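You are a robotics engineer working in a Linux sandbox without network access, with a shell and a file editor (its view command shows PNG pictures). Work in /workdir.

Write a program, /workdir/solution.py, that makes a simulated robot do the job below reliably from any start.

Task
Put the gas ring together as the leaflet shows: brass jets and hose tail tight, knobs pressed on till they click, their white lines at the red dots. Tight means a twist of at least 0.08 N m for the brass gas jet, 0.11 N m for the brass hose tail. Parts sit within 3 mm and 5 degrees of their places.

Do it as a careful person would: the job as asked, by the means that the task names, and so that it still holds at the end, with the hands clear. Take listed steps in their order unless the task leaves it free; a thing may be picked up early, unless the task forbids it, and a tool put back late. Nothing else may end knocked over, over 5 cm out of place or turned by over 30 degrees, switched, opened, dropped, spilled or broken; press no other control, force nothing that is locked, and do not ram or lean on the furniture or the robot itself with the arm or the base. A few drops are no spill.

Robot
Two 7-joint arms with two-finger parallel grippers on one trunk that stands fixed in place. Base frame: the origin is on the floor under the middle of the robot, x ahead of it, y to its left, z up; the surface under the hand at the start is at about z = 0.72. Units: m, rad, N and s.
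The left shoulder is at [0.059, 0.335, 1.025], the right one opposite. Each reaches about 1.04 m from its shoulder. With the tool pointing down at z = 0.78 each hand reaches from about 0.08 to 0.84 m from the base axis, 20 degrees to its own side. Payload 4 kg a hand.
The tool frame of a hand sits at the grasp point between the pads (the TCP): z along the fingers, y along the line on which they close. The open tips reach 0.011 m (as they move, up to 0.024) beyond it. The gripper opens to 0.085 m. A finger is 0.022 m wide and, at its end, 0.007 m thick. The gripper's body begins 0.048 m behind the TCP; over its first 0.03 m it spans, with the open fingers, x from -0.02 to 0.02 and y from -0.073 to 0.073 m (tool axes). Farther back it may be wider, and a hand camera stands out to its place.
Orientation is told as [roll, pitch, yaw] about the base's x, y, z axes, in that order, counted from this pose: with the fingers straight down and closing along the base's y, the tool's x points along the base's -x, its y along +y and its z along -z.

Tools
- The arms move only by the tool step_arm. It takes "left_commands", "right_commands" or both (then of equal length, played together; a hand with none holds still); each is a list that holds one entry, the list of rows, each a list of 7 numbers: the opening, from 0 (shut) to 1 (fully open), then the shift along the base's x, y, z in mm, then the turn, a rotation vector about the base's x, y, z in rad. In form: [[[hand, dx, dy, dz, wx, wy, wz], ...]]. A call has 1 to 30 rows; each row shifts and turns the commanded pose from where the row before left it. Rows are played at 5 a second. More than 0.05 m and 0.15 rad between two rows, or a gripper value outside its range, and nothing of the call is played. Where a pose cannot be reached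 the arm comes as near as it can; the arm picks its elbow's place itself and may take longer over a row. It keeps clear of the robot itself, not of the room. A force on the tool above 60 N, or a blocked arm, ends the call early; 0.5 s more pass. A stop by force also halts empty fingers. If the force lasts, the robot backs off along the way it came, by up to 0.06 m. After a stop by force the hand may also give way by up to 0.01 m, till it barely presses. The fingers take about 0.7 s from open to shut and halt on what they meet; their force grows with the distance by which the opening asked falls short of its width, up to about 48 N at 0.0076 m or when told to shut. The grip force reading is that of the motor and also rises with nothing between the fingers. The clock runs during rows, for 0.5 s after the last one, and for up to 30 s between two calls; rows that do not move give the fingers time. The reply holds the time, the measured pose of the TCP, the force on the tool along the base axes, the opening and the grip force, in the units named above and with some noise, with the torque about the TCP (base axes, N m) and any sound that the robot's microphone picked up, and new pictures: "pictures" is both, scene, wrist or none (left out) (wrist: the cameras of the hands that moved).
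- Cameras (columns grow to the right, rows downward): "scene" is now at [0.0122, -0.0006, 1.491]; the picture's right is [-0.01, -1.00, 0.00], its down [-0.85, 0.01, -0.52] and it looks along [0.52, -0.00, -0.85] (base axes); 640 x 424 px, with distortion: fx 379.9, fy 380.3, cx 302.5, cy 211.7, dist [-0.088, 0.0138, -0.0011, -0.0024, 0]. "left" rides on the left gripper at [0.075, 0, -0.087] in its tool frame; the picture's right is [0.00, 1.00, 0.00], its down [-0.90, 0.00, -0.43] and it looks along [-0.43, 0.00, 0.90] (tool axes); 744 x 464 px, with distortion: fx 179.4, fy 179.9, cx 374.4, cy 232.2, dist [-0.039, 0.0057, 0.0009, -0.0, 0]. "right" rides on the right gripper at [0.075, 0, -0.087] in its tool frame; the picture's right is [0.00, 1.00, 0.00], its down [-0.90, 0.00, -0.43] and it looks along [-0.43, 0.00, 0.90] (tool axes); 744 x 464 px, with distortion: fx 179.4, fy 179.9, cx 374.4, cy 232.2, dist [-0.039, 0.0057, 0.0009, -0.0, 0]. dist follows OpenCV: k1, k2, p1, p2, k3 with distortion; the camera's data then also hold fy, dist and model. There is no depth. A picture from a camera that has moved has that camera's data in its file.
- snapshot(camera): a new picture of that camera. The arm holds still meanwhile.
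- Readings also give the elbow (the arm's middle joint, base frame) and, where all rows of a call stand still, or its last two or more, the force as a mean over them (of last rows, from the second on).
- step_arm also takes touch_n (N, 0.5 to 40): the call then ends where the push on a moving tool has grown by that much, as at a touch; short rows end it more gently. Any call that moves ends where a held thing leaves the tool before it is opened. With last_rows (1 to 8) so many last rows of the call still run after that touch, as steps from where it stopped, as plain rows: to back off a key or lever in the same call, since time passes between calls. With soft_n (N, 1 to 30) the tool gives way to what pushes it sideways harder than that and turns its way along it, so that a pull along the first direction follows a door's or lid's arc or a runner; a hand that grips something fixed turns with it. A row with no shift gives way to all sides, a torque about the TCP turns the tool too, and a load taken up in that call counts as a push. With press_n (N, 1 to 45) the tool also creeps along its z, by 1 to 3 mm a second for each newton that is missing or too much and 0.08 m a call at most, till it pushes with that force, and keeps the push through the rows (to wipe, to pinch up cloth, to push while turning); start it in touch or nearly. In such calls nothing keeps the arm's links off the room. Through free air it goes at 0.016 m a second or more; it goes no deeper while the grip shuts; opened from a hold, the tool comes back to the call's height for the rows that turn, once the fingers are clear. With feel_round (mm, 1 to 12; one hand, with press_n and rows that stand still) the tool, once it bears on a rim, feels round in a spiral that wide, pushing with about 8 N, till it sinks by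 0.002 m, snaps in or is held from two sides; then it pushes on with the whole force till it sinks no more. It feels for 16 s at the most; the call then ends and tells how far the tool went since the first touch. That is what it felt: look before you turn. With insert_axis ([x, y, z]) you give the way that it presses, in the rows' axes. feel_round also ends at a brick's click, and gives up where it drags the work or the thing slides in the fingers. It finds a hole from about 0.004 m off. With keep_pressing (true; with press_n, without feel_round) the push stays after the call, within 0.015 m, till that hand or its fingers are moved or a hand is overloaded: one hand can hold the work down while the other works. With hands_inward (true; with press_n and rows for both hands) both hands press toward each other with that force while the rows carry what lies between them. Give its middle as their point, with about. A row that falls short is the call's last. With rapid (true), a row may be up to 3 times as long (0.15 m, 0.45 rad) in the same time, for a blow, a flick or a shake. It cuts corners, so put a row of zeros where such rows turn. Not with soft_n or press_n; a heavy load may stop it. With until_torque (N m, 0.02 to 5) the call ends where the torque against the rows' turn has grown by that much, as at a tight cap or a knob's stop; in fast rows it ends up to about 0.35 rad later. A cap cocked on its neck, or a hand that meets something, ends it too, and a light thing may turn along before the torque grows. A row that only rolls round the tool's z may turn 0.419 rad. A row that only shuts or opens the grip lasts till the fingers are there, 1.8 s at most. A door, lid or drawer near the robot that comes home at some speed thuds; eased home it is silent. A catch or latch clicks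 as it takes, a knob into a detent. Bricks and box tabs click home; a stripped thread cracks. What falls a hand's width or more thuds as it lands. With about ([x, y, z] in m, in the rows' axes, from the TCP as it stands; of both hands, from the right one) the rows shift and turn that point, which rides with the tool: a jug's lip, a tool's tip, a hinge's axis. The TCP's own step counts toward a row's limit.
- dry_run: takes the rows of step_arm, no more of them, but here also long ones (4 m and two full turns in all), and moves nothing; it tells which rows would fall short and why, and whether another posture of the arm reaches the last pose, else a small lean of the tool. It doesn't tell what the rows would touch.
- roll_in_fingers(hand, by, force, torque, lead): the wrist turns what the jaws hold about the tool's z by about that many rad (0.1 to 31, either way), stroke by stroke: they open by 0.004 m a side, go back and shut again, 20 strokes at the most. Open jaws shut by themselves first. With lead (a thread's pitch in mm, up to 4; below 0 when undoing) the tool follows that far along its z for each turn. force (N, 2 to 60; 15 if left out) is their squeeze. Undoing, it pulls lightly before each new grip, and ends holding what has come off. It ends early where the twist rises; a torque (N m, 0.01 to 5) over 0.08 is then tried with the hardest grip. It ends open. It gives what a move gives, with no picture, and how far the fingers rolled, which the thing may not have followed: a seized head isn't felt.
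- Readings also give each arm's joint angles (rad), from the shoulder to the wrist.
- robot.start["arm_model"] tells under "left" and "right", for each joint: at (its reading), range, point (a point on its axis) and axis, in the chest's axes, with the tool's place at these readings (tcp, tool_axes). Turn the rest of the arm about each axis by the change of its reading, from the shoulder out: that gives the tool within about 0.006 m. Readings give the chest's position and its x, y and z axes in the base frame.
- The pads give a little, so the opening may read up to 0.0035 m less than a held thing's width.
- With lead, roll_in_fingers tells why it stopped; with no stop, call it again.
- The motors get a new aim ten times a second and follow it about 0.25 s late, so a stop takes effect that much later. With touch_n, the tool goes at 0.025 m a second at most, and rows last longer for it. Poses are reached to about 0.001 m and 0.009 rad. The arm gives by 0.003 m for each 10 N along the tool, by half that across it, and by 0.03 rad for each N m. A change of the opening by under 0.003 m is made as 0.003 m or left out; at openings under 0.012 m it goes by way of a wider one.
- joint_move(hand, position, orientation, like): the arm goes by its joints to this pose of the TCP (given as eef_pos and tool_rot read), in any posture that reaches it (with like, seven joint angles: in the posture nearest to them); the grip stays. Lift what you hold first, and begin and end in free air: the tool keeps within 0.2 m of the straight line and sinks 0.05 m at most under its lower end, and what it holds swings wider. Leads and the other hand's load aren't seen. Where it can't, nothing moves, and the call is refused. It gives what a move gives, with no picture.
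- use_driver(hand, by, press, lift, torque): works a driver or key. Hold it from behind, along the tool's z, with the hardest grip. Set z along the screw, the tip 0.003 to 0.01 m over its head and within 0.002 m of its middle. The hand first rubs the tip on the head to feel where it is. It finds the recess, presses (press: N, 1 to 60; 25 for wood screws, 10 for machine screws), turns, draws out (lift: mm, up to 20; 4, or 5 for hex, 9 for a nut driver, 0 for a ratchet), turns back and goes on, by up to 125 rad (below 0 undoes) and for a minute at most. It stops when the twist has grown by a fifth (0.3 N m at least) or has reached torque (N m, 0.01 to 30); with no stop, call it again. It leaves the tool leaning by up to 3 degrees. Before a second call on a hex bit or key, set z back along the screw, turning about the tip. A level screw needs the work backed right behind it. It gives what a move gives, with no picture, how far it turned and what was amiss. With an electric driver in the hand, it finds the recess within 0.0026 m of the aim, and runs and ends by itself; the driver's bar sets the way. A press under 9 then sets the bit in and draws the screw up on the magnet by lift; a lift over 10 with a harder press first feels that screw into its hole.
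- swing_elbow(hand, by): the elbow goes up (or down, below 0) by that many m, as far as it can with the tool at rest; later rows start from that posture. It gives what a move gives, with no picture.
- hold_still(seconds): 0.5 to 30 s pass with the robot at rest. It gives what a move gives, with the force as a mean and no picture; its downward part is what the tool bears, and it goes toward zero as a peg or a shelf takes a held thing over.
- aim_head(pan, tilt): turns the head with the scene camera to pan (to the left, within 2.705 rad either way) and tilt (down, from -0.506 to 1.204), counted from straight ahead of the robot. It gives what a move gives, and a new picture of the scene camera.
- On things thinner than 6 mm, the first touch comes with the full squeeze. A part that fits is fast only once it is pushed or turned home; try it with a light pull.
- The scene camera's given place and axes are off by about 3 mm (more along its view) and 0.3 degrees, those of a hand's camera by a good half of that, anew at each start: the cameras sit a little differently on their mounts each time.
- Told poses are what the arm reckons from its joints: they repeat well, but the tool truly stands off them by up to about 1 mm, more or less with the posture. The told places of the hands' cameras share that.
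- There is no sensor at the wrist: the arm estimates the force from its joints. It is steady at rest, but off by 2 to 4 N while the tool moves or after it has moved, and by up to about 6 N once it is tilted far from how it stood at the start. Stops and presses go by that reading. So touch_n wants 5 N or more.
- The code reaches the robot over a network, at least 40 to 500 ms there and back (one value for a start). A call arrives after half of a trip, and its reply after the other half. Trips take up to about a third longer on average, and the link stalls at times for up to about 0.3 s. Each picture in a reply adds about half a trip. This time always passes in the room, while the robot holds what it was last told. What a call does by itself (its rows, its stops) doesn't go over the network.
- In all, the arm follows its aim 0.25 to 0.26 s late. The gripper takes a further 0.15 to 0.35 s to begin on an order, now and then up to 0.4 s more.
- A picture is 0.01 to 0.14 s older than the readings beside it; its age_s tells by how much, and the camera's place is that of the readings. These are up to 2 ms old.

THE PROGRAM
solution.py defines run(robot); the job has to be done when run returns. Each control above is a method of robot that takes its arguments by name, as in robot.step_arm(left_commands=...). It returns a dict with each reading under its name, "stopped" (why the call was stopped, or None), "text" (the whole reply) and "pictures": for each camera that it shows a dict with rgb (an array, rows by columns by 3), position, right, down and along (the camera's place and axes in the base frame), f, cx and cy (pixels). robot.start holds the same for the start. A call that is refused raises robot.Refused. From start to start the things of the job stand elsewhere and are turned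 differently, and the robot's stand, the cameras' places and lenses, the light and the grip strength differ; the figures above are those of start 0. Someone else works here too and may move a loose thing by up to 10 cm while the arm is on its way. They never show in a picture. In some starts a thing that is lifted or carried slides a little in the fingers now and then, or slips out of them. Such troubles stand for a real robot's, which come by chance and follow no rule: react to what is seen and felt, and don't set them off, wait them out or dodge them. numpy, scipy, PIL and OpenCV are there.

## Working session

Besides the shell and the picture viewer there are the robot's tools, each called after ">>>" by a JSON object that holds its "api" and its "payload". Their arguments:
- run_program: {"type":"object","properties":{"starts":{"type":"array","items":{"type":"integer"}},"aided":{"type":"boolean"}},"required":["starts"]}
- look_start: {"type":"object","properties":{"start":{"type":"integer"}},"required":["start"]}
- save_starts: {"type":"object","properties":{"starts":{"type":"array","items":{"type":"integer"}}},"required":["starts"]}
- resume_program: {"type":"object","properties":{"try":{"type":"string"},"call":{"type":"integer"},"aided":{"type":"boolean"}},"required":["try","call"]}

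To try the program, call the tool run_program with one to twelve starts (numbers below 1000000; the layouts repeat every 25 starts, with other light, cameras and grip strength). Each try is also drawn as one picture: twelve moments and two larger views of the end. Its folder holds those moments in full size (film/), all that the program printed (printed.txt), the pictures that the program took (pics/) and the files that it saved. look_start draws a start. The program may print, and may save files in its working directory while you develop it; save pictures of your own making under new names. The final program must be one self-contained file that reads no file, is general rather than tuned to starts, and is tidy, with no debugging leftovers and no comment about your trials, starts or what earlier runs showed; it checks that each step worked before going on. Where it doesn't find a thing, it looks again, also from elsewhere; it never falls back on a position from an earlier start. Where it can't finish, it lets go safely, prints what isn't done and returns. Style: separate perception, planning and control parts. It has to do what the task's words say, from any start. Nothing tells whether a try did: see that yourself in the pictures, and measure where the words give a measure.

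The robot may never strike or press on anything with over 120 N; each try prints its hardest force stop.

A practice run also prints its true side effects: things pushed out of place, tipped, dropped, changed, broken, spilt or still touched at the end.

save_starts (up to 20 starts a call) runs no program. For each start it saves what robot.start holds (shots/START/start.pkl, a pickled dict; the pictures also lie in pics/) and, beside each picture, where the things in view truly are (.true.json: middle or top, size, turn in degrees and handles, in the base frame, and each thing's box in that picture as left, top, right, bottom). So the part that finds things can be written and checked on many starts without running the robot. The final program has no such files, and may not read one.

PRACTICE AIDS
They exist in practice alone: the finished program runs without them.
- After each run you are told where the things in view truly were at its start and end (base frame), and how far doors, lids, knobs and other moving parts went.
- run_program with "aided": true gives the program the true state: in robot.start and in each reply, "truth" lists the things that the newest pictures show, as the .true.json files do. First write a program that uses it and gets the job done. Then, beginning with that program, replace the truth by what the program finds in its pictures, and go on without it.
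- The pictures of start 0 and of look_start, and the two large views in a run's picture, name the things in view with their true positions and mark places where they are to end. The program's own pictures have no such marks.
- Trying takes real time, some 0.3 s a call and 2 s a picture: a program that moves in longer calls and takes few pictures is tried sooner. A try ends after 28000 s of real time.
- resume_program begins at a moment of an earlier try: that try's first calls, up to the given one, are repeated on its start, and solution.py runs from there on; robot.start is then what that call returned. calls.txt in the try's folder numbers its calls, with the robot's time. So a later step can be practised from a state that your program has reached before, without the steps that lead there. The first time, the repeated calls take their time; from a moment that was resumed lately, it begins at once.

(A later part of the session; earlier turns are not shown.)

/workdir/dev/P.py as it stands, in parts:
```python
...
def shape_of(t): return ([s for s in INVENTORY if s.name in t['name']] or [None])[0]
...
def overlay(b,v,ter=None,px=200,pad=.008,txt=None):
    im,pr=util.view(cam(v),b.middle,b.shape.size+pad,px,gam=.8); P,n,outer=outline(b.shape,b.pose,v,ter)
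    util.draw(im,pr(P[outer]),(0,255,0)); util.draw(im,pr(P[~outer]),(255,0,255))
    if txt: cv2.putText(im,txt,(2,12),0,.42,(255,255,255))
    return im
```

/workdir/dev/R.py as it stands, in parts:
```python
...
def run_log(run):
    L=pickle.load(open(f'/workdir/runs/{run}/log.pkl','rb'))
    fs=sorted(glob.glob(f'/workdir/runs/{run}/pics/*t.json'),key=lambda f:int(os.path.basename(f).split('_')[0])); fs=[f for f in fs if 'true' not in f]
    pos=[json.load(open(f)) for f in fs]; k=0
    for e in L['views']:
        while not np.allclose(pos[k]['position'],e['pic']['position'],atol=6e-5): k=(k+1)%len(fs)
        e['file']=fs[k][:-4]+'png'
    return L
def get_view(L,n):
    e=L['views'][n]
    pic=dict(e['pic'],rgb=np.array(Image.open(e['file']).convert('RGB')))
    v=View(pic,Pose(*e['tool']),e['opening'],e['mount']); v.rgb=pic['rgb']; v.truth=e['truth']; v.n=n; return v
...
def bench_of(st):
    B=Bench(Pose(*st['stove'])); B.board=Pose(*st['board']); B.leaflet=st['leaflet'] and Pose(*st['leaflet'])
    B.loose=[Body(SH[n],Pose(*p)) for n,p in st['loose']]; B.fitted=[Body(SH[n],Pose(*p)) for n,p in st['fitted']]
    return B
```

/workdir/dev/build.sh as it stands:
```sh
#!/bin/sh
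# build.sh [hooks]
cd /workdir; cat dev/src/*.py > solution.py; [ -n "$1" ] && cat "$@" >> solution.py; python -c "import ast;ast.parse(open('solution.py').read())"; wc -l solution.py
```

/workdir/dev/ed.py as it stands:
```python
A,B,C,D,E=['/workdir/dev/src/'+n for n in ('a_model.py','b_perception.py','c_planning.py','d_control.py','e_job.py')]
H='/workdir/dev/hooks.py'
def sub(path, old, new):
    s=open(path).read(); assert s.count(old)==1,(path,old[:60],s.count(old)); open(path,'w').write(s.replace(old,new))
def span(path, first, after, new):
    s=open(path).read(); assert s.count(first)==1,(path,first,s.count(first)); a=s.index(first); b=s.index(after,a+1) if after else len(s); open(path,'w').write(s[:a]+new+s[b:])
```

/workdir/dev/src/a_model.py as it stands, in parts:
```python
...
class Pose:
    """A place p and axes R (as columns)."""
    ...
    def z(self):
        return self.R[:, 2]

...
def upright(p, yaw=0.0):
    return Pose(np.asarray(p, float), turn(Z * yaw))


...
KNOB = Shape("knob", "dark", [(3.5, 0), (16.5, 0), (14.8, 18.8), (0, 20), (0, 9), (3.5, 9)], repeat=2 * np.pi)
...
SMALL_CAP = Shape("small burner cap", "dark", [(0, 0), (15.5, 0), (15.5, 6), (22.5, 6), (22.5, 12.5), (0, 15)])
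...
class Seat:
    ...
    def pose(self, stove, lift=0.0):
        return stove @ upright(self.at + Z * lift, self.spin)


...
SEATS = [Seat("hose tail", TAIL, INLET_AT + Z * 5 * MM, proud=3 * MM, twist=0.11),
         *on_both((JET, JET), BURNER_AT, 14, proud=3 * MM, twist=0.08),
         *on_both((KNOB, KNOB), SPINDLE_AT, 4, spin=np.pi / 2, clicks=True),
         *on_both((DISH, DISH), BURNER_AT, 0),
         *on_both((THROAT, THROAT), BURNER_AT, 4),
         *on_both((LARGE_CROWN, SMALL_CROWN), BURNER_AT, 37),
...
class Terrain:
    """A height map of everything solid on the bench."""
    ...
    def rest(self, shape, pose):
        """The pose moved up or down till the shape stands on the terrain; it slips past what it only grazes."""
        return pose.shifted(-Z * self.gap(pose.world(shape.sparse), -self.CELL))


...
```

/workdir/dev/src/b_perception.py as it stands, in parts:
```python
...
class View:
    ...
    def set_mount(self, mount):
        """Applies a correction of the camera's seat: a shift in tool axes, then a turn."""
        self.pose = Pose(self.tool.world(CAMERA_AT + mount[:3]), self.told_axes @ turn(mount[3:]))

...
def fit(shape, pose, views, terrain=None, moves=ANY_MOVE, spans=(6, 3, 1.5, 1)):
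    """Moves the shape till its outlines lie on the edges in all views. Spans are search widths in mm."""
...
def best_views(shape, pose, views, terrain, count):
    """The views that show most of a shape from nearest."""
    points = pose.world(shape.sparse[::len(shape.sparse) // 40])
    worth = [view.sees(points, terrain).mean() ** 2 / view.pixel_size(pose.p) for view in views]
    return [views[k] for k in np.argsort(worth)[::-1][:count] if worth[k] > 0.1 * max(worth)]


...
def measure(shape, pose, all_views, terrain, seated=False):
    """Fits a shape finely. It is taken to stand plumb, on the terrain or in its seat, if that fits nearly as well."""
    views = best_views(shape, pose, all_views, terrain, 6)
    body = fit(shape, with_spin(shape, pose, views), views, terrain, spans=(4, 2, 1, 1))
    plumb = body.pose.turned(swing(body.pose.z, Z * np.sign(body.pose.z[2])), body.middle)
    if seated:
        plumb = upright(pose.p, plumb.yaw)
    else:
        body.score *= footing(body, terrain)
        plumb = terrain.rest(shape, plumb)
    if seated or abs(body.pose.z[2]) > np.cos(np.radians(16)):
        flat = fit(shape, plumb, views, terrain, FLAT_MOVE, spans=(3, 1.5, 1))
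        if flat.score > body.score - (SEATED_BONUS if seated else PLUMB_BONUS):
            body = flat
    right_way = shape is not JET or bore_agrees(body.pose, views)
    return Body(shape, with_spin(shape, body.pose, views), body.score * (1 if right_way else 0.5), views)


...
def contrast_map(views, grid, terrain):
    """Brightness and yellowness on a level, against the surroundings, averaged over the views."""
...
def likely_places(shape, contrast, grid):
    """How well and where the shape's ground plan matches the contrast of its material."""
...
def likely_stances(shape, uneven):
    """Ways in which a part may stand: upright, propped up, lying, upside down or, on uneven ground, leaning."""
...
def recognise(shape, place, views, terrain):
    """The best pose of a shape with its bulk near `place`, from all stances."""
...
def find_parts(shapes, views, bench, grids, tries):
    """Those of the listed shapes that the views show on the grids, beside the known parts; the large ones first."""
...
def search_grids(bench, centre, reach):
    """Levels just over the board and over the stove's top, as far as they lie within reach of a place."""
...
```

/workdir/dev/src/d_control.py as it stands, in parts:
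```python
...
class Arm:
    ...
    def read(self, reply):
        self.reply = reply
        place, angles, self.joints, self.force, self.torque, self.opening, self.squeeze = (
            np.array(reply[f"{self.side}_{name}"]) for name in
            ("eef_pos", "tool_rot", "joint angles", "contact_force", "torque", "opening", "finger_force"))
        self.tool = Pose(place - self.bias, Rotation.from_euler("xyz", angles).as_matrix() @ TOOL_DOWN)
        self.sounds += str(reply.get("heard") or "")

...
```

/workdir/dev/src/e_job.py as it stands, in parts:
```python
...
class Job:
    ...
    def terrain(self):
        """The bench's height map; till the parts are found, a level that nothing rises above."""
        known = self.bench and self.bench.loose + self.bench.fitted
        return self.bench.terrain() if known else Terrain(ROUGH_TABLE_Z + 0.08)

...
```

```bash
cd /workdir; cat dev/src/e_job.py; cat dev/hooks.py dev/drops.py dev/t29.py dev/R.py dev/P.py dev/hl.sh
```

```text
# ======================================================================================
# Job
# ======================================================================================

MAX_STEPS = 20
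MAX_FASTENING_TRIES = 3
TWIST_MARGIN = 0.08
# Where a point is to lie in the tool's frame for each kind of view.
WIDE_VIEW = np.array([0.03, 0, 0.14])
SEARCH_VIEW = np.array([0.06, 0, 0.13])
CALIBRATION_VIEW = np.array([0.03, 0, 0.075])
PLUMB_VIEW = np.array([0.075, 0, 0.06])
CLOSE_PAIRS = np.array([[(0.045, -0.07, 0.05), (0.045, 0.07, 0.05)], [(0.1, 0, 0.05), (0, 0, 0.06)]])
SWEEP_YAWS = np.radians([25, 160, 95])


class Unfinished(Exception):
    """The job can't go on."""


class Job:
    def __init__(self, robot):
        self.arms = {side: Arm(robot, side) for side in SIDES}
        left, right = self.arms.values()
        left.partner, right.partner = right, left
        self.working = set(SIDES)
        self.bench = None
        self.to_do = list(SEATS)

    # ------------------------------------------------------------ sharing the bench between the arms

    def terrain(self):
        """The bench's height map; till the parts are found, a level that nothing rises above."""
        known = self.bench and self.bench.loose + self.bench.fitted
        return self.bench.terrain() if known else Terrain(ROUGH_TABLE_Z + 0.08)

    def park(self, side):
        self.arms[side].park(self.terrain())
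        self.working.discard(side)

    def use(self, side):
        """The arm of that side, with the other one out of its way."""
        for other in self.working - {side}:
            self.park(other)
        self.working.add(side)
        return self.arms[side]

    def postures(self):
        return {side: arm.posture() for side, arm in self.arms.items()}

    def side_for(self, point):
        """The arm that is at work if it has the point in easy reach, else the nearer one."""
        return min(SIDES, key=lambda side: np.linalg.norm(self.arms[side].chain.shoulder - point) - 0.1 * (side in self.working))

    def clear_hands(self):
        """Frees the hands that are at work and takes them away from the bench."""
        for side in list(self.working):
            with contextlib.suppress(Hindered):
                self.arms[side].get_free()
                self.park(side)

    # ------------------------------------------------------------ looking for the stove

    def look_from(self, arm, poses, opening):
        views, terrain = [], self.terrain()
        for pose in poses:
            if route(arm.posture(MOVING_RESERVE), pose, terrain):
                views.append(arm.travel(pose, terrain, opening, look=True))
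        return views

    def look_at(self, point, offsets, side=None):
        arm, terrain = self.use(side or self.side_for(point)), self.terrain()
        screen = self.bench.ground() if self.bench else terrain
        poses = viewpoints(arm.posture(), point, offsets, terrain, screen)
        if not poses:
            arm.park(terrain)
            poses = viewpoints(arm.posture(), point, offsets, terrain, screen)
        return self.look_from(arm, poses, None)

    def locate_stove(self, views, z):
        """The stove's rough pose, from these views or else from over the bench; or None."""
        stove = find_stove(views, z)
        for x, y in itertools.product((0.6, 0.5, 0.7), (0.08, -0.08, 0.22, -0.22)):
            stove = stove or find_stove(self.look_at(np.array([x, y, z]), [WIDE_VIEW], "left" if y > 0 else "right"), z)
        return stove

    def calibrate_arm(self, side):
        """Views the red dots from all round. Returns those views and the stove's pose as this arm sees it."""
        arm, sign = self.use(side), SIDES[side]
        tour = np.radians([(20, 28, 50), (20, 0, 0), (110, 0, 0), (200, 0, 0), (280, 0, 0), (190, 22, -20)])
        for _ in range(3):
            stove = self.bench.stove
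            poses = [viewpoint(arm.chain, stove.world(RED_DOTS.mean(0)), CALIBRATION_VIEW, sign * yaw, self.terrain(), lean, sign * aside)
                     for yaw, lean, aside in tour]
            views = self.look_from(arm, poses, FULL_OPENING)
            result = calibrate(views, stove)
            if result:
                arm.mount, stove = result
                return views, stove
            self.bench.stove = self.locate_stove(views[-1:], stove.p[2]) or stove
        raise Unfinished("the stove's red dots can't be made out")

    def inspect_stove(self, rough):
        """The stove's pose from a view over each dot, on the side away from its knob; or None."""
        side = self.side_for(rough.world(RED_DOTS.mean(0)))
        points = rough.world(RED_DOTS + 0.02 * Y)
        return measure_stove([view for point in points for view in self.look_at(point, [PLUMB_VIEW], side)], rough)

    def check_stove(self):
        """Measures the stove, which stands loose, and follows it if it has been shifted."""
        known = self.bench.stove
        stove, doubt = self.inspect_stove(known), MM
        if not stove:
            rough = self.locate_stove(self.look_at(known.world(RED_DOTS[0]), [WIDE_VIEW]), known.p[2]) or known
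            stove = self.inspect_stove(rough)
            stove, doubt = (stove, doubt) if stove else (rough, 3 * MM)
        if np.abs(stove.world(RED_DOTS) - known.world(RED_DOTS)).max() > doubt:
            self.bench.move_stove(stove)

    # ------------------------------------------------------------ looking for the parts

    def sweep(self, yaw):
        """Wide views over the whole bench, each half by its own arm."""
        views = []
        for side, sign in SIDES.items():
            arm, poses = self.use(side), []
            for row, (x, lean) in enumerate(((0.165, 25), (0.035, 10), (-0.125, 0))):
                for y in (0.07, 0.23, 0.39)[::-1 if row % 2 else 1]:
                    point = self.bench.board.p + (x, sign * y, 0)
                    poses.append(viewpoint(arm.chain, point, WIDE_VIEW, sign * yaw, self.terrain(), np.radians(lean)))
            views += self.look_from(arm, poses, 0)
        return views

    def survey(self):
        """Calibrates both cameras, then finds the stove, the board, the leaflet and the parts."""
        left, right = self.arms.values()
        stove = self.locate_stove([left.view(), right.view()], ROUGH_TABLE_Z + BOARD_HEIGHT + STOVE_HEIGHT)
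        if not stove:
            raise Unfinished("the stove isn't in sight")
        bench = self.bench = Bench(stove)
        for side, arm in self.arms.items():
            arm.wall_y, arm.parking = bench.wall_y, parking_pose(side, bench.board.p[1])
        self.park("left")
        stove = self.calibrate_arm("right")[1]
        views, bench.stove = self.calibrate_arm("left")
        bench.board = bench.stove @ upright(BOARD_AT)
        if np.linalg.norm(stove.p - bench.stove.p) < 0.004:
            right.bias = stove.p - bench.stove.p
            right.read(right.reply)
        views += self.sweep(SWEEP_YAWS[0])
        bench.board = find_board(views, bench)
        bench.leaflet = find_leaflet(views, bench)
        self.take_stock(views)

    def take_stock(self, views):
        """Finds the parts, from other sides too if some are missing. A doubtful one counts only after a close look."""
        bench, shapes = self.bench, [seat.shape for seat in SEATS]
        for yaw in [None, *SWEEP_YAWS[1:]]:
            views = views if yaw is None else views[-18:] + self.sweep(yaw)
            bench.loose = []
            bench.loose = find_parts(shapes, views, bench, search_grids(bench, bench.board.p, 1), 3)
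            bench.loose = [body for body in bench.loose if body.score > GOOD_SCORE or self.inspect(body)]
            if len(bench.loose) == len(shapes):
                break

    def inspect(self, body, seat=None):
        """Measures a body from close views, and sees whether the stove has stayed. Tells whether the body is there.

        One that is thought to be in its seat is taken to be there unless another pose fits clearly better."""
        bench, shape, views, seated = self.bench, body.shape, [], bool(seat) and self.sits_on(body, seat)
        for pair in CLOSE_PAIRS:
            views += self.look_at(body.middle, pair)
            if not dots_in_place(views[-2:], bench.stove, bench.terrain()):
                self.check_stove()
            terrain = bench.terrain(without=body)
            seen = measure(shape, body.pose, views, terrain, seated)
            if seen.score < GOOD_SCORE or not seated and seen.pose.tilt > 0.01:
                other = recognise(shape, body.pose.world(shape.bulk), views + body.views, terrain)
                other = measure(shape, other.pose, views, terrain)
                seen = other if other.score > seen.score + SEATED_BONUS * seated else seen
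            if seen.score > GOOD_SCORE and seen.pose.tilt < 0.01:
                break
        body.pose, body.score, body.views = seen.pose if seen.score > POOR_SCORE else body.pose, seen.score, views
        return seen.score > (POOR_SCORE if seated else FAIR_SCORE)

    def likeliest(self, seat, views, centre, reach):
        """Takes a close look at what may be a seat's part in some views, till it is sure. Returns the best match."""
        bench, shape = self.bench, seat.shape
        guesses = find_parts([shape] * 3, views, bench, search_grids(bench, centre, reach), 5)
        guesses.append(measure(shape, seat.pose(bench.stove, seat.proud), views, bench.terrain(), seated=True))
        for guess in sorted(guesses, key=lambda body: -body.score):
            bench.loose.append(guess)
            try:
                if guess.score > 0.8 * POOR_SCORE and self.inspect(guess, seat) and guess.score > GOOD_SCORE:
                    return guess
            finally:
                bench.loose.remove(guess)
        return max(guesses, key=lambda body: body.score)

    def search(self, seat, lost):
        """Looks for a seat's part: round about where it was lost, and then all over the bench."""
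        bench, best = self.bench, Body(seat.shape, seat.pose(self.bench.stove), 0.0)
        bench.loose = [body for body in bench.loose if body is not lost]
        if lost:
            headroom = max(2 * seat.shape.size - 0.05, 0)
            centre = np.array([np.clip(lost.middle[0], 0.52, 0.8), lost.middle[1], bench.board.p[2] + headroom])
            views = [view for x, y in ((-1, -1), (-1, 1), (1, 1), (1, -1))
                     for view in self.look_at(centre + (0.06 * x, 0.07 * y, 0), [SEARCH_VIEW], self.side_for(centre))]
            best = self.likeliest(seat, views, lost.middle, 0.13 + seat.shape.size)
        for yaw, enough in zip(SWEEP_YAWS, (GOOD_SCORE, FAIR_SCORE, FAIR_SCORE)):
            if best.score < enough:
                best = max(best, self.likeliest(seat, self.sweep(yaw), bench.board.p, 1), key=lambda body: body.score)
        if best.score < POOR_SCORE:
            raise Unfinished(f"the {seat.name} can't be found")
        bench.loose.append(best)
        return best

    def part_for(self, seat):
        """Of the loose parts of the seat's kind, the one at the seat, else the one farthest to the seat's side."""
        place = seat.pose(self.bench.stove).p
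        return max((body for body in self.bench.loose if body.shape is seat.shape), default=None,
                   key=lambda body: (np.linalg.norm(body.pose.p - place) < 0.03, body.pose.p[1] * np.sign(seat.at[1])))

    def sits_on(self, body, seat):
        """Whether a part is in its seat, or on its thread over it."""
        miss = seat.pose(self.bench.stove).inverse() @ body.pose
        spin = wrap(miss.yaw, body.shape.repeat) if body.shape.repeat else 0
        distance = np.linalg.norm(miss.p - Z * np.clip(miss.p[2], 0, seat.proud))
        return distance < 2.5 * MM and miss.tilt < np.radians(10 if seat.twist else 4) and abs(spin) < np.radians(3)

    # ------------------------------------------------------------ handling

    def carry(self, body, seat, moves):
        """Makes a part's next move toward its seat, and notes it with the earlier moves unless the part slips.
        If the part won't go there it is put back, and the stove is checked."""
        move = plan_move(body, seat.pose(self.bench.stove, seat.proud), self.postures(), self.bench, moves)
        if not move:
            raise Hindered("no arm can take it as it lies")
        moves.append(move)
        arm, grips, terrain = self.use(move.side), grips_of(body.shape), self.bench.terrain(without=body)
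        view = arm.travel(backed_off(move.pick), self.terrain(), grips.opening, look=True)
        seen = confirm(body, view, terrain)
        if not seen:
            raise Hindered("it isn't where it was")
        body.pose, body.views = seen.pose, []
        arm.take(body, move.hold)
        delivered = arm.deliver(move.goal, terrain, move.to_seat)
        set_down = delivered or arm.deliver(seen.pose, terrain)
        body.pose = move.goal if delivered and move.to_seat else arm.tool @ arm.load.pose
        if not arm.holds(body.shape):
            moves.pop()
            raise Slipped("it slips from the fingers")
        if not set_down:
            raise Hindered("it is caught")
        arm.let_go(grips.release)
        if not delivered:
            self.check_stove()

    def tighten(self, body, seat):
        pose, terrain = seat.pose(self.bench.stove), self.bench.terrain(without=body)
        stroke = plan_stroke(body.shape, pose, self.postures(), terrain)
        if not stroke:
            raise Hindered(f"no arm can turn the {seat.name}")
        arm, grips = self.use(stroke.side), grips_of(body.shape)
        arm.travel(backed_off(stroke.start), self.terrain(), grips.opening)
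        tight = arm.screw(body.shape, stroke, pose.p, seat.proud, seat.twist + TWIST_MARGIN)
        arm.let_go(grips.release)
        return tight

    def press_home(self, body, seat):
        top = body.pose.world(Z * body.shape.height)
        arm = self.use(self.side_for(top))
        tool = plan_press(top, arm.posture(), self.terrain())
        if not tool:
            raise Hindered(f"the arm can't get over the {seat.name}")
        arm.travel(backed_off(tool, 0.03), self.terrain(), 0)
        clicked = arm.press(tool)
        arm.let_go(0)
        return clicked

    def place(self, seat):
        """Brings a part to its seat, by way of other places if need be, and looks at it after each move.
        A part that has fallen into its seat is taken up and set down properly."""
        body, moves, trouble = self.part_for(seat), [], "it doesn't stay in its place"
        measured = body and body.pose.tilt < 0.01 and not self.sits_on(body, seat)
        lost, fallen = not body, False
        for _ in range(MAX_STEPS):
            try:
                if lost or not (measured or self.inspect(body, seat)):
                    body = self.search(seat, body)
                if self.sits_on(body, seat) and not fallen:
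                    return body
                self.carry(body, seat, moves)
                lost = fallen = False
            except Hindered as hindrance:
                trouble, lost, fallen = hindrance, True, fallen or isinstance(hindrance, Slipped)
                self.clear_hands()
            measured = False
        raise Unfinished(f"the {seat.name} can't be placed: {trouble}")

    def fit_part(self, seat):
        """Places a part and, if it is of that kind, screws or presses it home."""
        fasten = self.tighten if seat.twist else self.press_home if seat.clicks else None
        for _ in range(MAX_FASTENING_TRIES):
            body, fast = self.place(seat), not fasten
            if fasten:
                try:
                    fast = fasten(body, seat)
                    self.check_stove()
                except Hindered:
                    self.clear_hands()
            if fast:
                body.pose, body.views = seat.pose(self.bench.stove), []
                self.bench.loose.remove(body)
                self.bench.fitted.append(body)
                return
        raise Unfinished(f"the {seat.name} can't be fastened")

    def work(self):
        self.survey()
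        while self.to_do:
            self.fit_part(self.to_do[0])
            self.to_do.pop(0)


def run(robot):
    job = Job(robot)
    try:
        job.work()
        print("The gas ring is put together.")
    except (Unfinished, Hindered) as reason:
        print(f"Stopped, because {reason}. Not fitted:", ", ".join(seat.name for seat in job.to_do))
    finally:
        job.clear_hands()


# ======================= development hooks =======================
import pickle as _pk, time as _tm, traceback as _tb, os as _os
np.set_printoptions(precision=1, suppress=True, linewidth=220)
_S = dict(job=None, clock=0, truth=[], views=[], calls=0)
_LOG = open('log.txt', 'w')
def _p(*a, loud=False):
    line = f"[{_S['calls']} {_S['clock']:.0f}] " + ' '.join(str(x) for x in a)
    _LOG.write(line + '\n'); _LOG.flush()
    if loud: print(line)
_PLAIN = ('clock', 'left_', 'right_', 'chest', 'head pan', 'left joints allow', 'right joints allow', 'stops so')
class _Robot:
    def __init__(s, r): s._r = r; s.start = r.start; s.Refused = r.Refused
    def __getattr__(s, n):
        f = getattr(s._r, n)
        def call(**kw):
            d = f(**kw); _S['calls'] += 1; _S['clock'] = d.get('clock', _S['clock'])
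            if d.get('truth') and d.get('pictures'): _S['truth'] = d['truth']
            h = kw.get('hand') or ('left' if 'left_commands' in kw else 'right')
            ex = [l[:200] for l in d['text'].split('\n') if l and not l.startswith(_PLAIN)]
            o = {k: (len(v[0]) if k.endswith('commands') else v) for k, v in kw.items()}
            if d.get('heard'): _p('HEARD', d['heard'])
            if d['stopped'] and 'force on the tool' not in d['stopped']: _p('STOP', d['stopped'][:110])
            if h + '_eef_pos' in d:
                _p('   ', n, o, np.array(d[h + '_eef_pos']) * 1000, d[h + '_tool_rot'], 'F', d[h + '_contact_force'], 'T', d[h + '_torque'], 'o', d[h + '_opening'], d[h + '_finger_force'], 'q', d[h + '_joint angles'], '!' + str(d['stopped']) if d['stopped'] else '', ex or '')
            return d
        return call
def _true(body):
    l = [t for t in _S['truth'] if body.shape.name in t['name'] and 'size' in t]
    if not l: return ''
    t = min(l, key=lambda t: np.linalg.norm(body.middle - t['centre']))
    s = f"TRUE err {(body.middle - t['centre']) * 1000} tilt {t['tilt']} yaw {t['yaw']} z {t['foot_top_z']}"
    if body.shape.repeat: s += ' spinerr %.0f' % np.degrees(wrap(body.pose.yaw - np.radians(t['yaw'] + (180 if body.shape is KNOB else 45)), body.shape.repeat))
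    return s
def _d(b): return 'None' if b is None else f"{b.shape.name} {b.middle * 1000} tilt {np.degrees(b.pose.tilt):.0f} yaw {np.degrees(b.pose.yaw):.0f} score {b.score:.2f} {_true(b)}"
def _wrap(owner, name, after=None, before=None):
    f = owner[name] if isinstance(owner, dict) else getattr(owner, name)
    def g(*a, **k):
        if before: before(*a, **k)
        try: r = f(*a, **k)
        except Exception as e:
            _p('EXC in', name, repr(e)[:100]); raise
        if after: after(r, *a, **k)
        return r
    if isinstance(owner, dict): owner[name] = g
    else: setattr(owner, name, g)
_G = globals()
def _tilt(t): return round(float(np.degrees(np.arccos(np.clip(-t.z[2], -1, 1)))))
def _keep(v, arm):
    v.n = len(_S['views'])
    _S['views'].append(dict(call=_S['calls'], side=arm.side, pic={k: x for k, x in arm.reply['pictures'][arm.side].items() if k != 'rgb'}, tool=(arm.tool.p, arm.tool.R), opening=float(arm.opening), mount=arm.mount, truth=_S['truth']))
_wrap(Arm, 'view', _keep)
def _vs(b): return [v.n for v in b.views]
_wrap(_G, 'calibrate', lambda r, *a: _p('calibrate', r and (r[0] * 1000, r[1].p * 1000, round(np.degrees(r[1].yaw), 2))))
_wrap(_G, 'find_parts', lambda r, sh, *a: (_p('find_parts', len(r), 'of', len(sh), loud=len(r) != len(sh) > 3), [_p('  ', _d(b)[:90]) for b in r]))
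_wrap(_G, 'confirm', lambda r, b, v, t: _p('confirm view', v.n, _d(r), 'moved', r and (r.middle - b.middle) * 1000))
_wrap(_G, 'plan_move', lambda m, b, *a: _p('plan', b.shape.name, m and (m.side, _tilt(b.pose @ m.hold), _tilt(m.goal @ m.hold), 'seat' if m.to_seat else (m.goal.p * 1000, round(np.degrees(m.goal.tilt))))))
_wrap(_G, 'plan_stroke', lambda k, *a: _p('stroke', k and (k.side, _tilt(k.start), round(np.degrees(k.angle)))))
_wrap(Job, 'inspect', lambda r, j, b, *a: _p('inspect', r, _vs(b), _d(b)))
_wrap(Job, 'sits_on', lambda r, j, b, s: r and _p('sits_on', s.name, r, (s.pose(j.bench.stove).inverse() @ b.pose).p * 1000))
_wrap(Arm, 'deliver', lambda r, a, g, *k: _p('deliver', r, 'off', ((a.tool @ a.load.pose).p - g.p) * 1000, 'o', a.opening))
_TW = []
_wrap(Arm, 'twist_round', lambda r, *a: _TW.append(r))
def _probed(r, *a):
    _p('probe %.2f' % r, np.round(100 * (np.array(_TW) - _TW[-1])).astype(int)); _TW.clear()
_wrap(Arm, 'resistance', _probed)
_wrap(Arm, 'screw', lambda r, *a: _p('screw', r, loud=not r))
_wrap(Arm, 'press', lambda r, *a: _p('press', r, loud=not r))
_wrap(Arm, 'draw_out'); _wrap(Arm, 'take'); _wrap(Arm, 'reach'); _wrap(Arm, 'travel'); _wrap(Job, 'carry')
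_wrap(_G, 'measure_stove', lambda r, v, s: _p('measure_stove', r and ((r.p - s.p) * 1000, round(np.degrees(r.yaw - s.yaw), 2)), loud=not r))
_wrap(_G, 'dots_in_place', lambda r, v, s, t: _p('dots', r, [[d if d is None else ((d - p) * 1000)[:2] for d in ds] for ds, p in zip(dots_in(v, s, t), s.world(RED_DOTS))], loud=not r))
_wrap(Bench, 'move_stove', lambda r, b, s: _p('STOVE now', s.p * 1000, np.degrees(s.yaw)))
_wrap(Job, 'sweep', None, lambda j, y: _p('SWEEP', loud=_S['calls'] > 60))
_wrap(Job, 'take_stock', None, lambda j, v: _p('take_stock'))
def _pose(p): return p and (p.p, p.R)
def _state(j):
    b = j.bench
    return dict(stove=_pose(b.stove), board=_pose(b.board), leaflet=_pose(b.leaflet), loose=[(x.shape.name, _pose(x.pose)) for x in b.loose], fitted=[(x.shape.name, _pose(x.pose)) for x in b.fitted],
                arms={h: (a.mount, a.bias, a.joints, _pose(a.tool)) for h, a in j.arms.items()}, to_do=[s.name for s in j.to_do], working=set(j.working), call=_S['calls'])
_STATES = []
def _step(j, s):
    _p('=====', s.name); _STATES.append(_state(j))
_wrap(Job, 'fit_part', None, _step)
def _searching(j, s, b):
    _p('SEARCH', s.name, b and b.middle * 1000)
    st = _state(j); st['loose'] = [(x.shape.name, _pose(x.pose)) for x in j.bench.loose if x is not b]
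    _STATES.append(dict(st, search=dict(seat=s.name, last=b and _pose(b.pose), first_view=len(_S['views']))))
_wrap(Job, 'search', lambda r, j, s, b: _p('FOUND', _d(r)), _searching)
def _planning(b, seat, P, bench, earlier):
    _S['plan'] = dict(_state(_S['job']), plan=dict(index=bench.loose.index(b), seat=_pose(seat)))
_wrap(_G, 'plan_move', lambda m, *a: m or _STATES.append(_S['plan']), _planning)
_wrap(Job, '__init__', lambda r, j, *a: _S.update(job=j))
_run = run
def run(robot):
    try: _run(_Robot(robot))
    except Exception: _p(_tb.format_exc(), loud=True)
    _p('end; cpu %.0f' % _tm.process_time(), 'rss', __import__('resource').getrusage(0).ru_maxrss // 1000, loud=True)
    _pk.dump(dict(views=_S['views'], states=_STATES, model=robot.start.get('arm_model')), open('log.pkl', 'wb'))


# ======================= practice: let parts go on the way, to exercise the recovery =======================
_RNG = np.random.default_rng()
_DROP = dict(armed=False, events=[], count=0)
_deliver0, _move0 = Arm.deliver, Arm.move
def _deliver(a, goal, terrain, into_seat=False):
    _DROP['armed'] = _DROP['count'] < 2 and _RNG.random() < (0.8, 0.3)[_DROP['count']] and not _DROP['events']
    _DROP['events'].clear()
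    try: return _deliver0(a, goal, terrain, into_seat)
    finally: _DROP['armed'] = False
def _move(a, poses, look=False):
    if not (_DROP['armed'] and a.load and len(poses) > 3): return _move0(a, poses, look)
    _DROP['armed'] = False; _DROP['count'] += 1
    poses = between(a.tool, poses[0]) + poses[1:]
    k = int(_RNG.integers(min(2, len(poses) - 2), min(8, len(poses) - 1))); poses = poses[:k + 3]
    rows = [[0.0 if i < k else min(1.0, (a.opening + 0.03) / 0.085), *((y.p - x.p) / MM).tolist(), *turn_of(y.R @ x.R.T).tolist()] for i, (x, y) in enumerate(zip([a.tool] + poses, poses))]
    rows += [[rows[-1][0]] + [0.0] * 6] * 2
    while rows:
        a.call(a.robot.step_arm, **{f"{a.side}_commands": [rows[-30:] if len(rows) <= 30 else rows[:len(rows) - 20]]}); rows = [] if len(rows) <= 30 else rows[-20:]
    _p('DROP', a.load.shape.name, 'row', k, 'at', (a.tool @ a.load.pose).p * 1000)
    a.asked = rows[0][0] if rows else min(0.085, float(a.opening))
    _DROP['events'].append(1)
    raise Hindered('dropped')
Arm.deliver, Arm.move = _deliver, _move
Job.tighten = lambda j, b, s: True
MAX_STEPS = 12
def _work(j):
    j.survey()
    while j.to_do:
        seat = j.to_do[0]; _DROP['count'] = 0
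        try: j.fit_part(seat)
        except (Unfinished, Hindered) as e:
            _p('GAVE UP', repr(e), loud=True); j.clear_hands()
            if seat.shape in (THROAT, LARGE_CROWN, SMALL_CROWN):
                j.to_do = [seat] + [s for s in j.to_do[1:] if s.name.split()[0] != seat.name.split()[0] or s.shape is SUPPORT]
        j.to_do.pop(0)
Job.work = _work
# survey regression on logged runs
exec(open('dev/R.py').read())
runs=sorted(os.path.basename(os.path.dirname(f)) for f in glob.glob('runs/01[3-9]*/log.pkl'))
for run in runs[int(sys.argv[1])::2]:
    L=run_log(run)
    if not L['states']: continue
    st=L['states'][0]; B=bench_of(st); B.loose=[]
    ns=[n for n,e in enumerate(L['views']) if e['call']<=st['call']]
    V=[get_view(L,n) for n in ns if n>=8][:24]
    [v.set_mount(st["arms"]["left"][0]) for v in V[:6]]; T={}
    for v in V:
        for t in v.truth:
            if 'size' in t and shape_of(t): T[(t['name'],tuple(np.round(t['centre'],2)))]=t
    t0=time.time(); f=find_parts([s.shape for s in SEATS],V,B,search_grids(B,B.board.p,1),3); out=[]
    for b in f:
        t=min((t for t in T.values() if shape_of(t) is b.shape),key=lambda t:np.linalg.norm(b.middle-t['centre']))
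        e=np.linalg.norm(b.middle-t['centre'])*1000; dt=abs(np.degrees(b.pose.tilt)-t['tilt'])
        if e>3 or dt>8 or b.score<.47: out.append(f"{b.shape.name} e{e:.0f} t{np.degrees(b.pose.tilt):.0f}/{t['tilt']} s{b.score:.2f}")
    print(run,len(f),'%.0fs'%(time.time()-t0),out,flush=True)
# load views of a run made with hooks
exec(open('/workdir/dev/P.py').read())
import json
from PIL import Image
def run_log(run):
    L=pickle.load(open(f'/workdir/runs/{run}/log.pkl','rb'))
    fs=sorted(glob.glob(f'/workdir/runs/{run}/pics/*t.json'),key=lambda f:int(os.path.basename(f).split('_')[0])); fs=[f for f in fs if 'true' not in f]
    pos=[json.load(open(f)) for f in fs]; k=0
    for e in L['views']:
        while not np.allclose(pos[k]['position'],e['pic']['position'],atol=6e-5): k=(k+1)%len(fs)
        e['file']=fs[k][:-4]+'png'
    return L
def get_view(L,n):
    e=L['views'][n]
    pic=dict(e['pic'],rgb=np.array(Image.open(e['file']).convert('RGB')))
    v=View(pic,Pose(*e['tool']),e['opening'],e['mount']); v.rgb=pic['rgb']; v.truth=e['truth']; v.n=n; return v
SH={s.name:s for s in INVENTORY}
def bench_of(st):
    B=Bench(Pose(*st['stove'])); B.board=Pose(*st['board']); B.leaflet=st['leaflet'] and Pose(*st['leaflet'])
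    B.loose=[Body(SH[n],Pose(*p)) for n,p in st['loose']]; B.fitted=[Body(SH[n],Pose(*p)) for n,p in st['fitted']]
    return B
# dev helpers on top of the sources
import sys,pickle,time,glob,os; sys.path.insert(0,'/workdir/dev')
for f in sorted(glob.glob('/workdir/dev/src/*.py')): exec(compile(open(f).read(),f,'exec'))
import util
INVENTORY={x.shape:sum(y.shape is x.shape for y in SEATS) for x in SEATS}
np.set_printoptions(precision=2,suppress=True,linewidth=200)
def mkview(e,mount=np.zeros(6),bias=np.zeros(3)):
    h=e['hand']; r=e['read']
    if h=='scene': v=View(e['pic'])
    else: v=View(e['pic'],Pose(np.array(r[h+'_eef_pos'])-bias,Rotation.from_euler('xyz',r[h+'_tool_rot']).as_matrix()@TOOL_DOWN),r[h+'_opening'],mount)
    v.tag=e['tag']; v.side=h; v.rgb=e['pic']['rgb']; return v
def shape_of(t): return ([s for s in INVENTORY if s.name in t['name']] or [None])[0]
def load(path,verbose=False):
    L=pickle.load(open(path,'rb')); T={}
    for e in L:
        for t in e['truth'] or []:
            if 'size' in t: T[(t['name'],tuple(t['centre']))]=t
    V=[mkview(e) for e in L]; st=find_stove([v for v in V if v.tag=='survey0'],.772); cal={}
    for h in SIDES: cal[h]=calibrate([v for v in V if v.side==h and v.tag=='cal'],st)
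    if verbose: print('stove',st.p*1000,[(h,c[0]*1000,c[1].p*1000,round(np.degrees(c[1].yaw),2)) for h,c in cal.items()])
    st=cal['left'][1]
    V=[mkview(e,cal[e['hand']][0],cal[e['hand']][1].p-st.p) if e['hand'] in cal else mkview(e) for e in L]
    board=Body(BOARD,st@upright([-.038,0,-STOVE_HEIGHT])); ter=Terrain(st.p[2]-STOVE_HEIGHT-BOARD_HEIGHT,[board]+stove_bodies(st))
    return V,[t for t in T.values() if shape_of(t)],st,ter,T
def cam(s):
    c=util.Cam.__new__(util.Cam); c.p=s.pose.p; c.R=s.pose.R.T; c.K=np.array([[s.focal[0],0,s.centre[0]],[0,s.focal[1],s.centre[1]],[0,0,1]]); c.D=s.lens; c.rgb=getattr(s,'rgb',None)
    if c.rgb is None: c.rgb=np.clip(s.colour-10,0,255).astype(np.uint8)
    return c
def overlay(b,v,ter=None,px=200,pad=.008,txt=None):
    im,pr=util.view(cam(v),b.middle,b.shape.size+pad,px,gam=.8); P,n,outer=outline(b.shape,b.pose,v,ter)
    util.draw(im,pr(P[outer]),(0,255,0)); util.draw(im,pr(P[~outer]),(255,0,255))
    if txt: cv2.putText(im,txt,(2,12),0,.42,(255,255,255))
    return im
hl () 
{ 
    grep -v '^\[[0-9]* [0-9]*\]     ' runs/$1/log.txt | awk -F'[][ ]' -v a=$2 -v b=$3 '$2>=a && $2<=b' | grep -v 'dots True\|EXC in carry\|EXC in travel Hindered(.dropped' | sed -E 's/ +/ /g; s/array//g' | cut -c1-${4:-170}
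}
```

```bash
cd /workdir
cat > dev/t31.py <<'E'
exec(open('dev/R.py').read())
run=sys.argv[1]; L=run_log(run); st=L['states'][0]; B=bench_of(st); print([(b.shape.name,(b.middle*1000).round(),round(np.degrees(b.pose.tilt))) for b in B.loose if b.shape in (KNOB,SMALL_CAP)]); B.loose=[]
ns=[n for n,e in enumerate(L['views']) if e['call']<=st['call']]; print(len(ns),[L['views'][n]['side'][0] for n in ns])
V=[get_view(L,n) for n in ns][-24:]
[v.set_mount(st["arms"]["left"][0]) for v in V[:6]]; T={}
for v in V:
    for t in v.truth:
        if 'size' in t and shape_of(t): T[(t['name'],tuple(np.round(t['centre'],2)))]=t
print([(t['name'],t['centre'],t['tilt']) for t in T.values() if shape_of(t) in (KNOB,SMALL_CAP)])
f=find_parts([s.shape for s in SEATS],V,B,search_grids(B,B.board.p,1),3)
for b in f:
    t=min((t for t in T.values() if shape_of(t) is b.shape),key=lambda t:np.linalg.norm(b.middle-t['centre']))
    print(b.shape.name,(b.middle-t['centre'])*1000,round(np.degrees(b.pose.tilt)),t['tilt'],round(b.score,2))
E
(python dev/t31.py 016_start112 > /tmp/a.txt 2>&1 &  python dev/t31.py 015_start106 > /tmp/b.txt 2>&1; wait); cat /tmp/a.txt /tmp/b.txt; ls runs
```

```text
[('small burner cap', array([502., -82., 734.]), 28), ('knob', array([541.,   3., 740.]), 0), ('knob', array([556., 274., 740.]), 0)]
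32 ['l', 'r', 'r', 'r', 'r', 'r', 'r', 'r', 'l', 'l', 'l', 'l', 'l', 'l', 'l', 'l', 'l', 'l', 'l', 'l', 'l', 'l', 'l', 'r', 'r', 'r', 'r', 'r', 'r', 'r', 'r', 'r']
[('small burner cap', [0.501, -0.082, 0.734], 29), ('gas ring knob', [0.556, 0.274, 0.74], 0), ('gas ring knob', [0.54, 0.003, 0.74], 0)]
pan support [0.04 0.67 0.41] 0 0 0.67
pan support [0.58 0.48 0.41] 0 0 0.66
drip ring [ 0.4  -0.02  0.91] 0 0 0.63
drip ring [0.13 0.57 0.91] 0 0 0.61
large flame crown [0.47 0.48 0.41] 0 0 0.65
large burner cap [0.24 0.65 0.91] 0 0 0.64
burner throat [0.22 0.5  0.41] 0 0 0.7
burner throat [0.31 0.4  0.41] 0 0 0.66
small flame crown [0.32 0.54 0.41] 0 0 0.64
small burner cap [0.64 0.11 0.16] 28 29 0.65
hose tail [ 0.46  0.42 -0.17] 105 106 0.62
knob [0.63 0.34 0.41] 0 0 0.68
knob [226.5  280.67   0.36] 22 0 0.46
gas jet [0.6  0.34 0.41] 0 0 0.76
gas jet [0.47 0.28 0.41] 0 0 0.71
[('small burner cap', array([ 521., -277.,  741.]), 10), ('knob', array([ 560., -143.,  741.]), 0), ('knob', array([549., 163., 741.]), 0)]
32 ['l', 'r', 'r', 'r', 'r', 'r', 'r', 'r', 'l', 'l', 'l', 'l', 'l', 'l', 'l', 'l', 'l', 'l', 'l', 'l', 'l', 'l', 'l', 'r', 'r', 'r', 'r', 'r', 'r', 'r', 'r', 'r']
[('small burner cap', [0.521, -0.278, 0.737], 0), ('gas ring knob', [0.549, 0.163, 0.74], 0), ('gas ring knob', [0.56, -0.144, 0.74], 0)]
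pan support [-0.54  0.29 -0.05] 5 6 0.66
pan support [-0.23  0.76  0.52] 0 0 0.65
drip ring [-0.22  0.18  1.02] 0 0 0.62
drip ring [-0.27 -0.33 -0.04] 13 13 0.59
large flame crown [0.21 0.87 0.52] 0 0 0.6
large burner cap [-0.1   0.04 -1.49] 24 26 0.55
burner throat [-0.22  0.16  0.52] 0 0 0.66
burner throat [0.07 0.28 0.52] 0 0 0.64
small flame crown [-0.3   0.08  0.52] 0 0 0.69
small burner cap [-0.16  0.59  3.69] 10 0 0.68
hose tail [-0.38  0.1  -0.01] 102 105 0.6
knob [0.09 0.81 0.52] 0 0 0.65
knob [-0.2   0.08  0.52] 0 0 0.65
gas jet [-0.19  0.17  0.52] 0 0 0.71
gas jet [0.65 0.3  1.16] 90 90 0.61
002_start1
004_start1
005_start2
006_start2
007_start2
008_start2
009_start2
010_start3
011_start0
011_start17
011_start19
011_start4
012_start2
013_start1
013_start17
013_start19
013_start2
013_start21
013_start4
014_start26
014_start27
014_start41
014_start42
014_start44
014_start46
015_start103
015_start106
015_start112
015_start113
015_start122
015_start46
016_start104
016_start107
016_start108
016_start109
016_start111
016_start112
```

```bash
cd /workdir; cat >> dev/t31.py <<'E'
ter=Terrain(B.terrain(),[b for b in f if b.shape.size>KNOB.size]); 
maps=[(contrast_map(V,g,B.terrain()),g) for g in search_grids(B,B.board.p,1)]
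pl=sorted((s for l in maps for s in likely_places(KNOB,*l)),key=lambda s:-s[0])
for r,p in pl[:22]: print(round(r,2),p*1000,[ (b.shape.name,round(np.linalg.norm((b.middle-p)[:2])*1000)) for b in f if np.linalg.norm((b.middle-p)[:2])<.08])
b=recognise(KNOB,np.array([.541,.003,.74]),V,ter); print(b.middle,b.score,b.pose.tilt)
E
python dev/t31.py 016_start112 | tail -24
```

```text
gas jet [0.47 0.28 0.41] 0 0 0.71
0.58 [676.82 -97.04 740.41] [('large flame crown', 1)]
0.43 [502.82 -85.04 740.41] [('small burner cap', 3)]
0.41 [554.82 276.96 740.41] [('gas jet', 75)]
0.41 [538.82   0.96 740.41] [('knob', 3)]
0.4 [860.82 412.96 740.41] [('burner throat', 18)]
0.37 [756.82 -91.04 740.41] [('burner throat', 4)]
0.32 [784.82 544.96 740.41] [('pan support', 60), ('knob', 10)]
0.32 [786.82 590.96 740.41] [('pan support', 61), ('knob', 37)]
0.31 [780.82 522.96 740.41] [('pan support', 69), ('knob', 32)]
0.31 [810.82 632.96 740.41] []
0.28 [ 778.82 -259.04  740.41] [('pan support', 69)]
0.28 [744.82 630.96 740.41] [('pan support', 63)]
0.28 [ 784.82 -221.04  740.41] [('pan support', 61)]
0.27 [556.82 398.96 740.41] [('large burner cap', 15)]
0.27 [ 786.82 -205.04  740.41] [('pan support', 65)]
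0.27 [ 682.82 -269.04  740.41] [('pan support', 65)]
0.26 [738.82 500.96 740.41] [('pan support', 69), ('knob', 69)]
0.26 [450.82 594.96 740.41] []
0.25 [708.82 502.96 740.41] [('pan support', 70), ('small flame crown', 73)]
0.25 [700.82 628.96 740.41] [('pan support', 66)]
0.25 [ 694.82 -151.04  740.41] [('pan support', 73), ('large flame crown', 58)]
0.25 [760.82 508.96 740.41] [('pan support', 68), ('knob', 51)]
[0.54 0.   0.74] 0.6820752096777107 3.2599714867325046e-19
```

```bash
cd /workdir; cat >> dev/t31.py <<'E'
for p in ([.55482,.27696,.74],[.556,.274,.74]):
    b=recognise(KNOB,np.array(p),V,ter); print(b.middle*1000,b.score,np.degrees(b.pose.tilt),[v.n for v in b.views])
b=measure(KNOB,upright([.556,.274,.7304]),V,ter); print(b.middle*1000,b.score,np.degrees(b.pose.tilt))
near=best_views(KNOB,b.pose,V,ter,3); print([v.n for v in near])
for sp in [(7,3),(8,4),(4,2)]:
  for R in likely_stances(KNOB,False)[:1]:
    q=fit(KNOB,ter.rest(KNOB,Pose(np.array([.55482,.27696,.74])-R@KNOB.bulk,R)),near,ter,spans=sp); print(sp,q.middle*1000,q.score,np.degrees(q.pose.tilt))
Image.fromarray(np.hstack([overlay(b,v,ter,200,.02) for v in b.views])).save('dev/v/a.png')
E
python dev/t31.py 016_start112 | tail -8
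```

```text
[0.54 0.   0.74] 0.6820752096777107 3.2599714867325046e-19
[553.98 277.64 737.51] 0.4374163204470092 22.558691958277233 [12, 13, 8, 19, 9, 21]
[556.41 274.28 740.41] 0.6130422783835837 1.7529840666428704e-16 [12, 13, 8, 19, 9, 11]
[556.42 274.27 740.41] 0.6109069288843166 1.9247816880761584e-16
[12, 13, 8]
(7, 3) [554.33 276.82 739.19] 0.595446070590989 22.402659050400494
(8, 4) [554.43 277.   738.99] 0.6410233332841497 21.854510070693696
(4, 2) [555.71 275.39 739.56] 0.6160045771461755 7.463553604836887
```

```bash
cd /workdir; python - <<'E'
exec(open('/workdir/dev/ed.py').read())
sub(B,"abs(body.pose.z[2]) > np.cos(np.radians(16))","abs(body.pose.z[2]) > np.cos(np.radians(30))")
E
python dev/t31.py 016_start112 | sed -n 4,18p; dev/build.sh dev/hooks.py dev/drops.py; python -c "import solution" ; rm -f log.txt; ls
```

```text
pan support [0.04 0.67 0.41] 0 0 0.67
pan support [0.58 0.48 0.41] 0 0 0.66
drip ring [ 0.4  -0.02  0.91] 0 0 0.63
drip ring [0.1  0.6  0.91] 0 0 0.61
large flame crown [0.47 0.48 0.41] 0 0 0.65
large burner cap [0.24 0.65 0.91] 0 0 0.64
burner throat [0.22 0.5  0.41] 0 0 0.7
burner throat [0.31 0.4  0.41] 0 0 0.66
small flame crown [0.32 0.54 0.41] 0 0 0.64
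small burner cap [0.64 0.11 0.16] 28 29 0.65
hose tail [ 0.46  0.42 -0.17] 105 106 0.62
knob [0.63 0.34 0.41] 0 0 0.68
knob [0.4  0.31 0.41] 0 0 0.6
gas jet [0.6  0.34 0.41] 0 0 0.76
gas jet [0.47 0.28 0.41] 0 0 0.71
1967 solution.py
dev
pics
runs
shots
solution.py
start0
```

```bash
cd /workdir; dev/build.sh dev/hooks.py
```

```text
1929 solution.py
```

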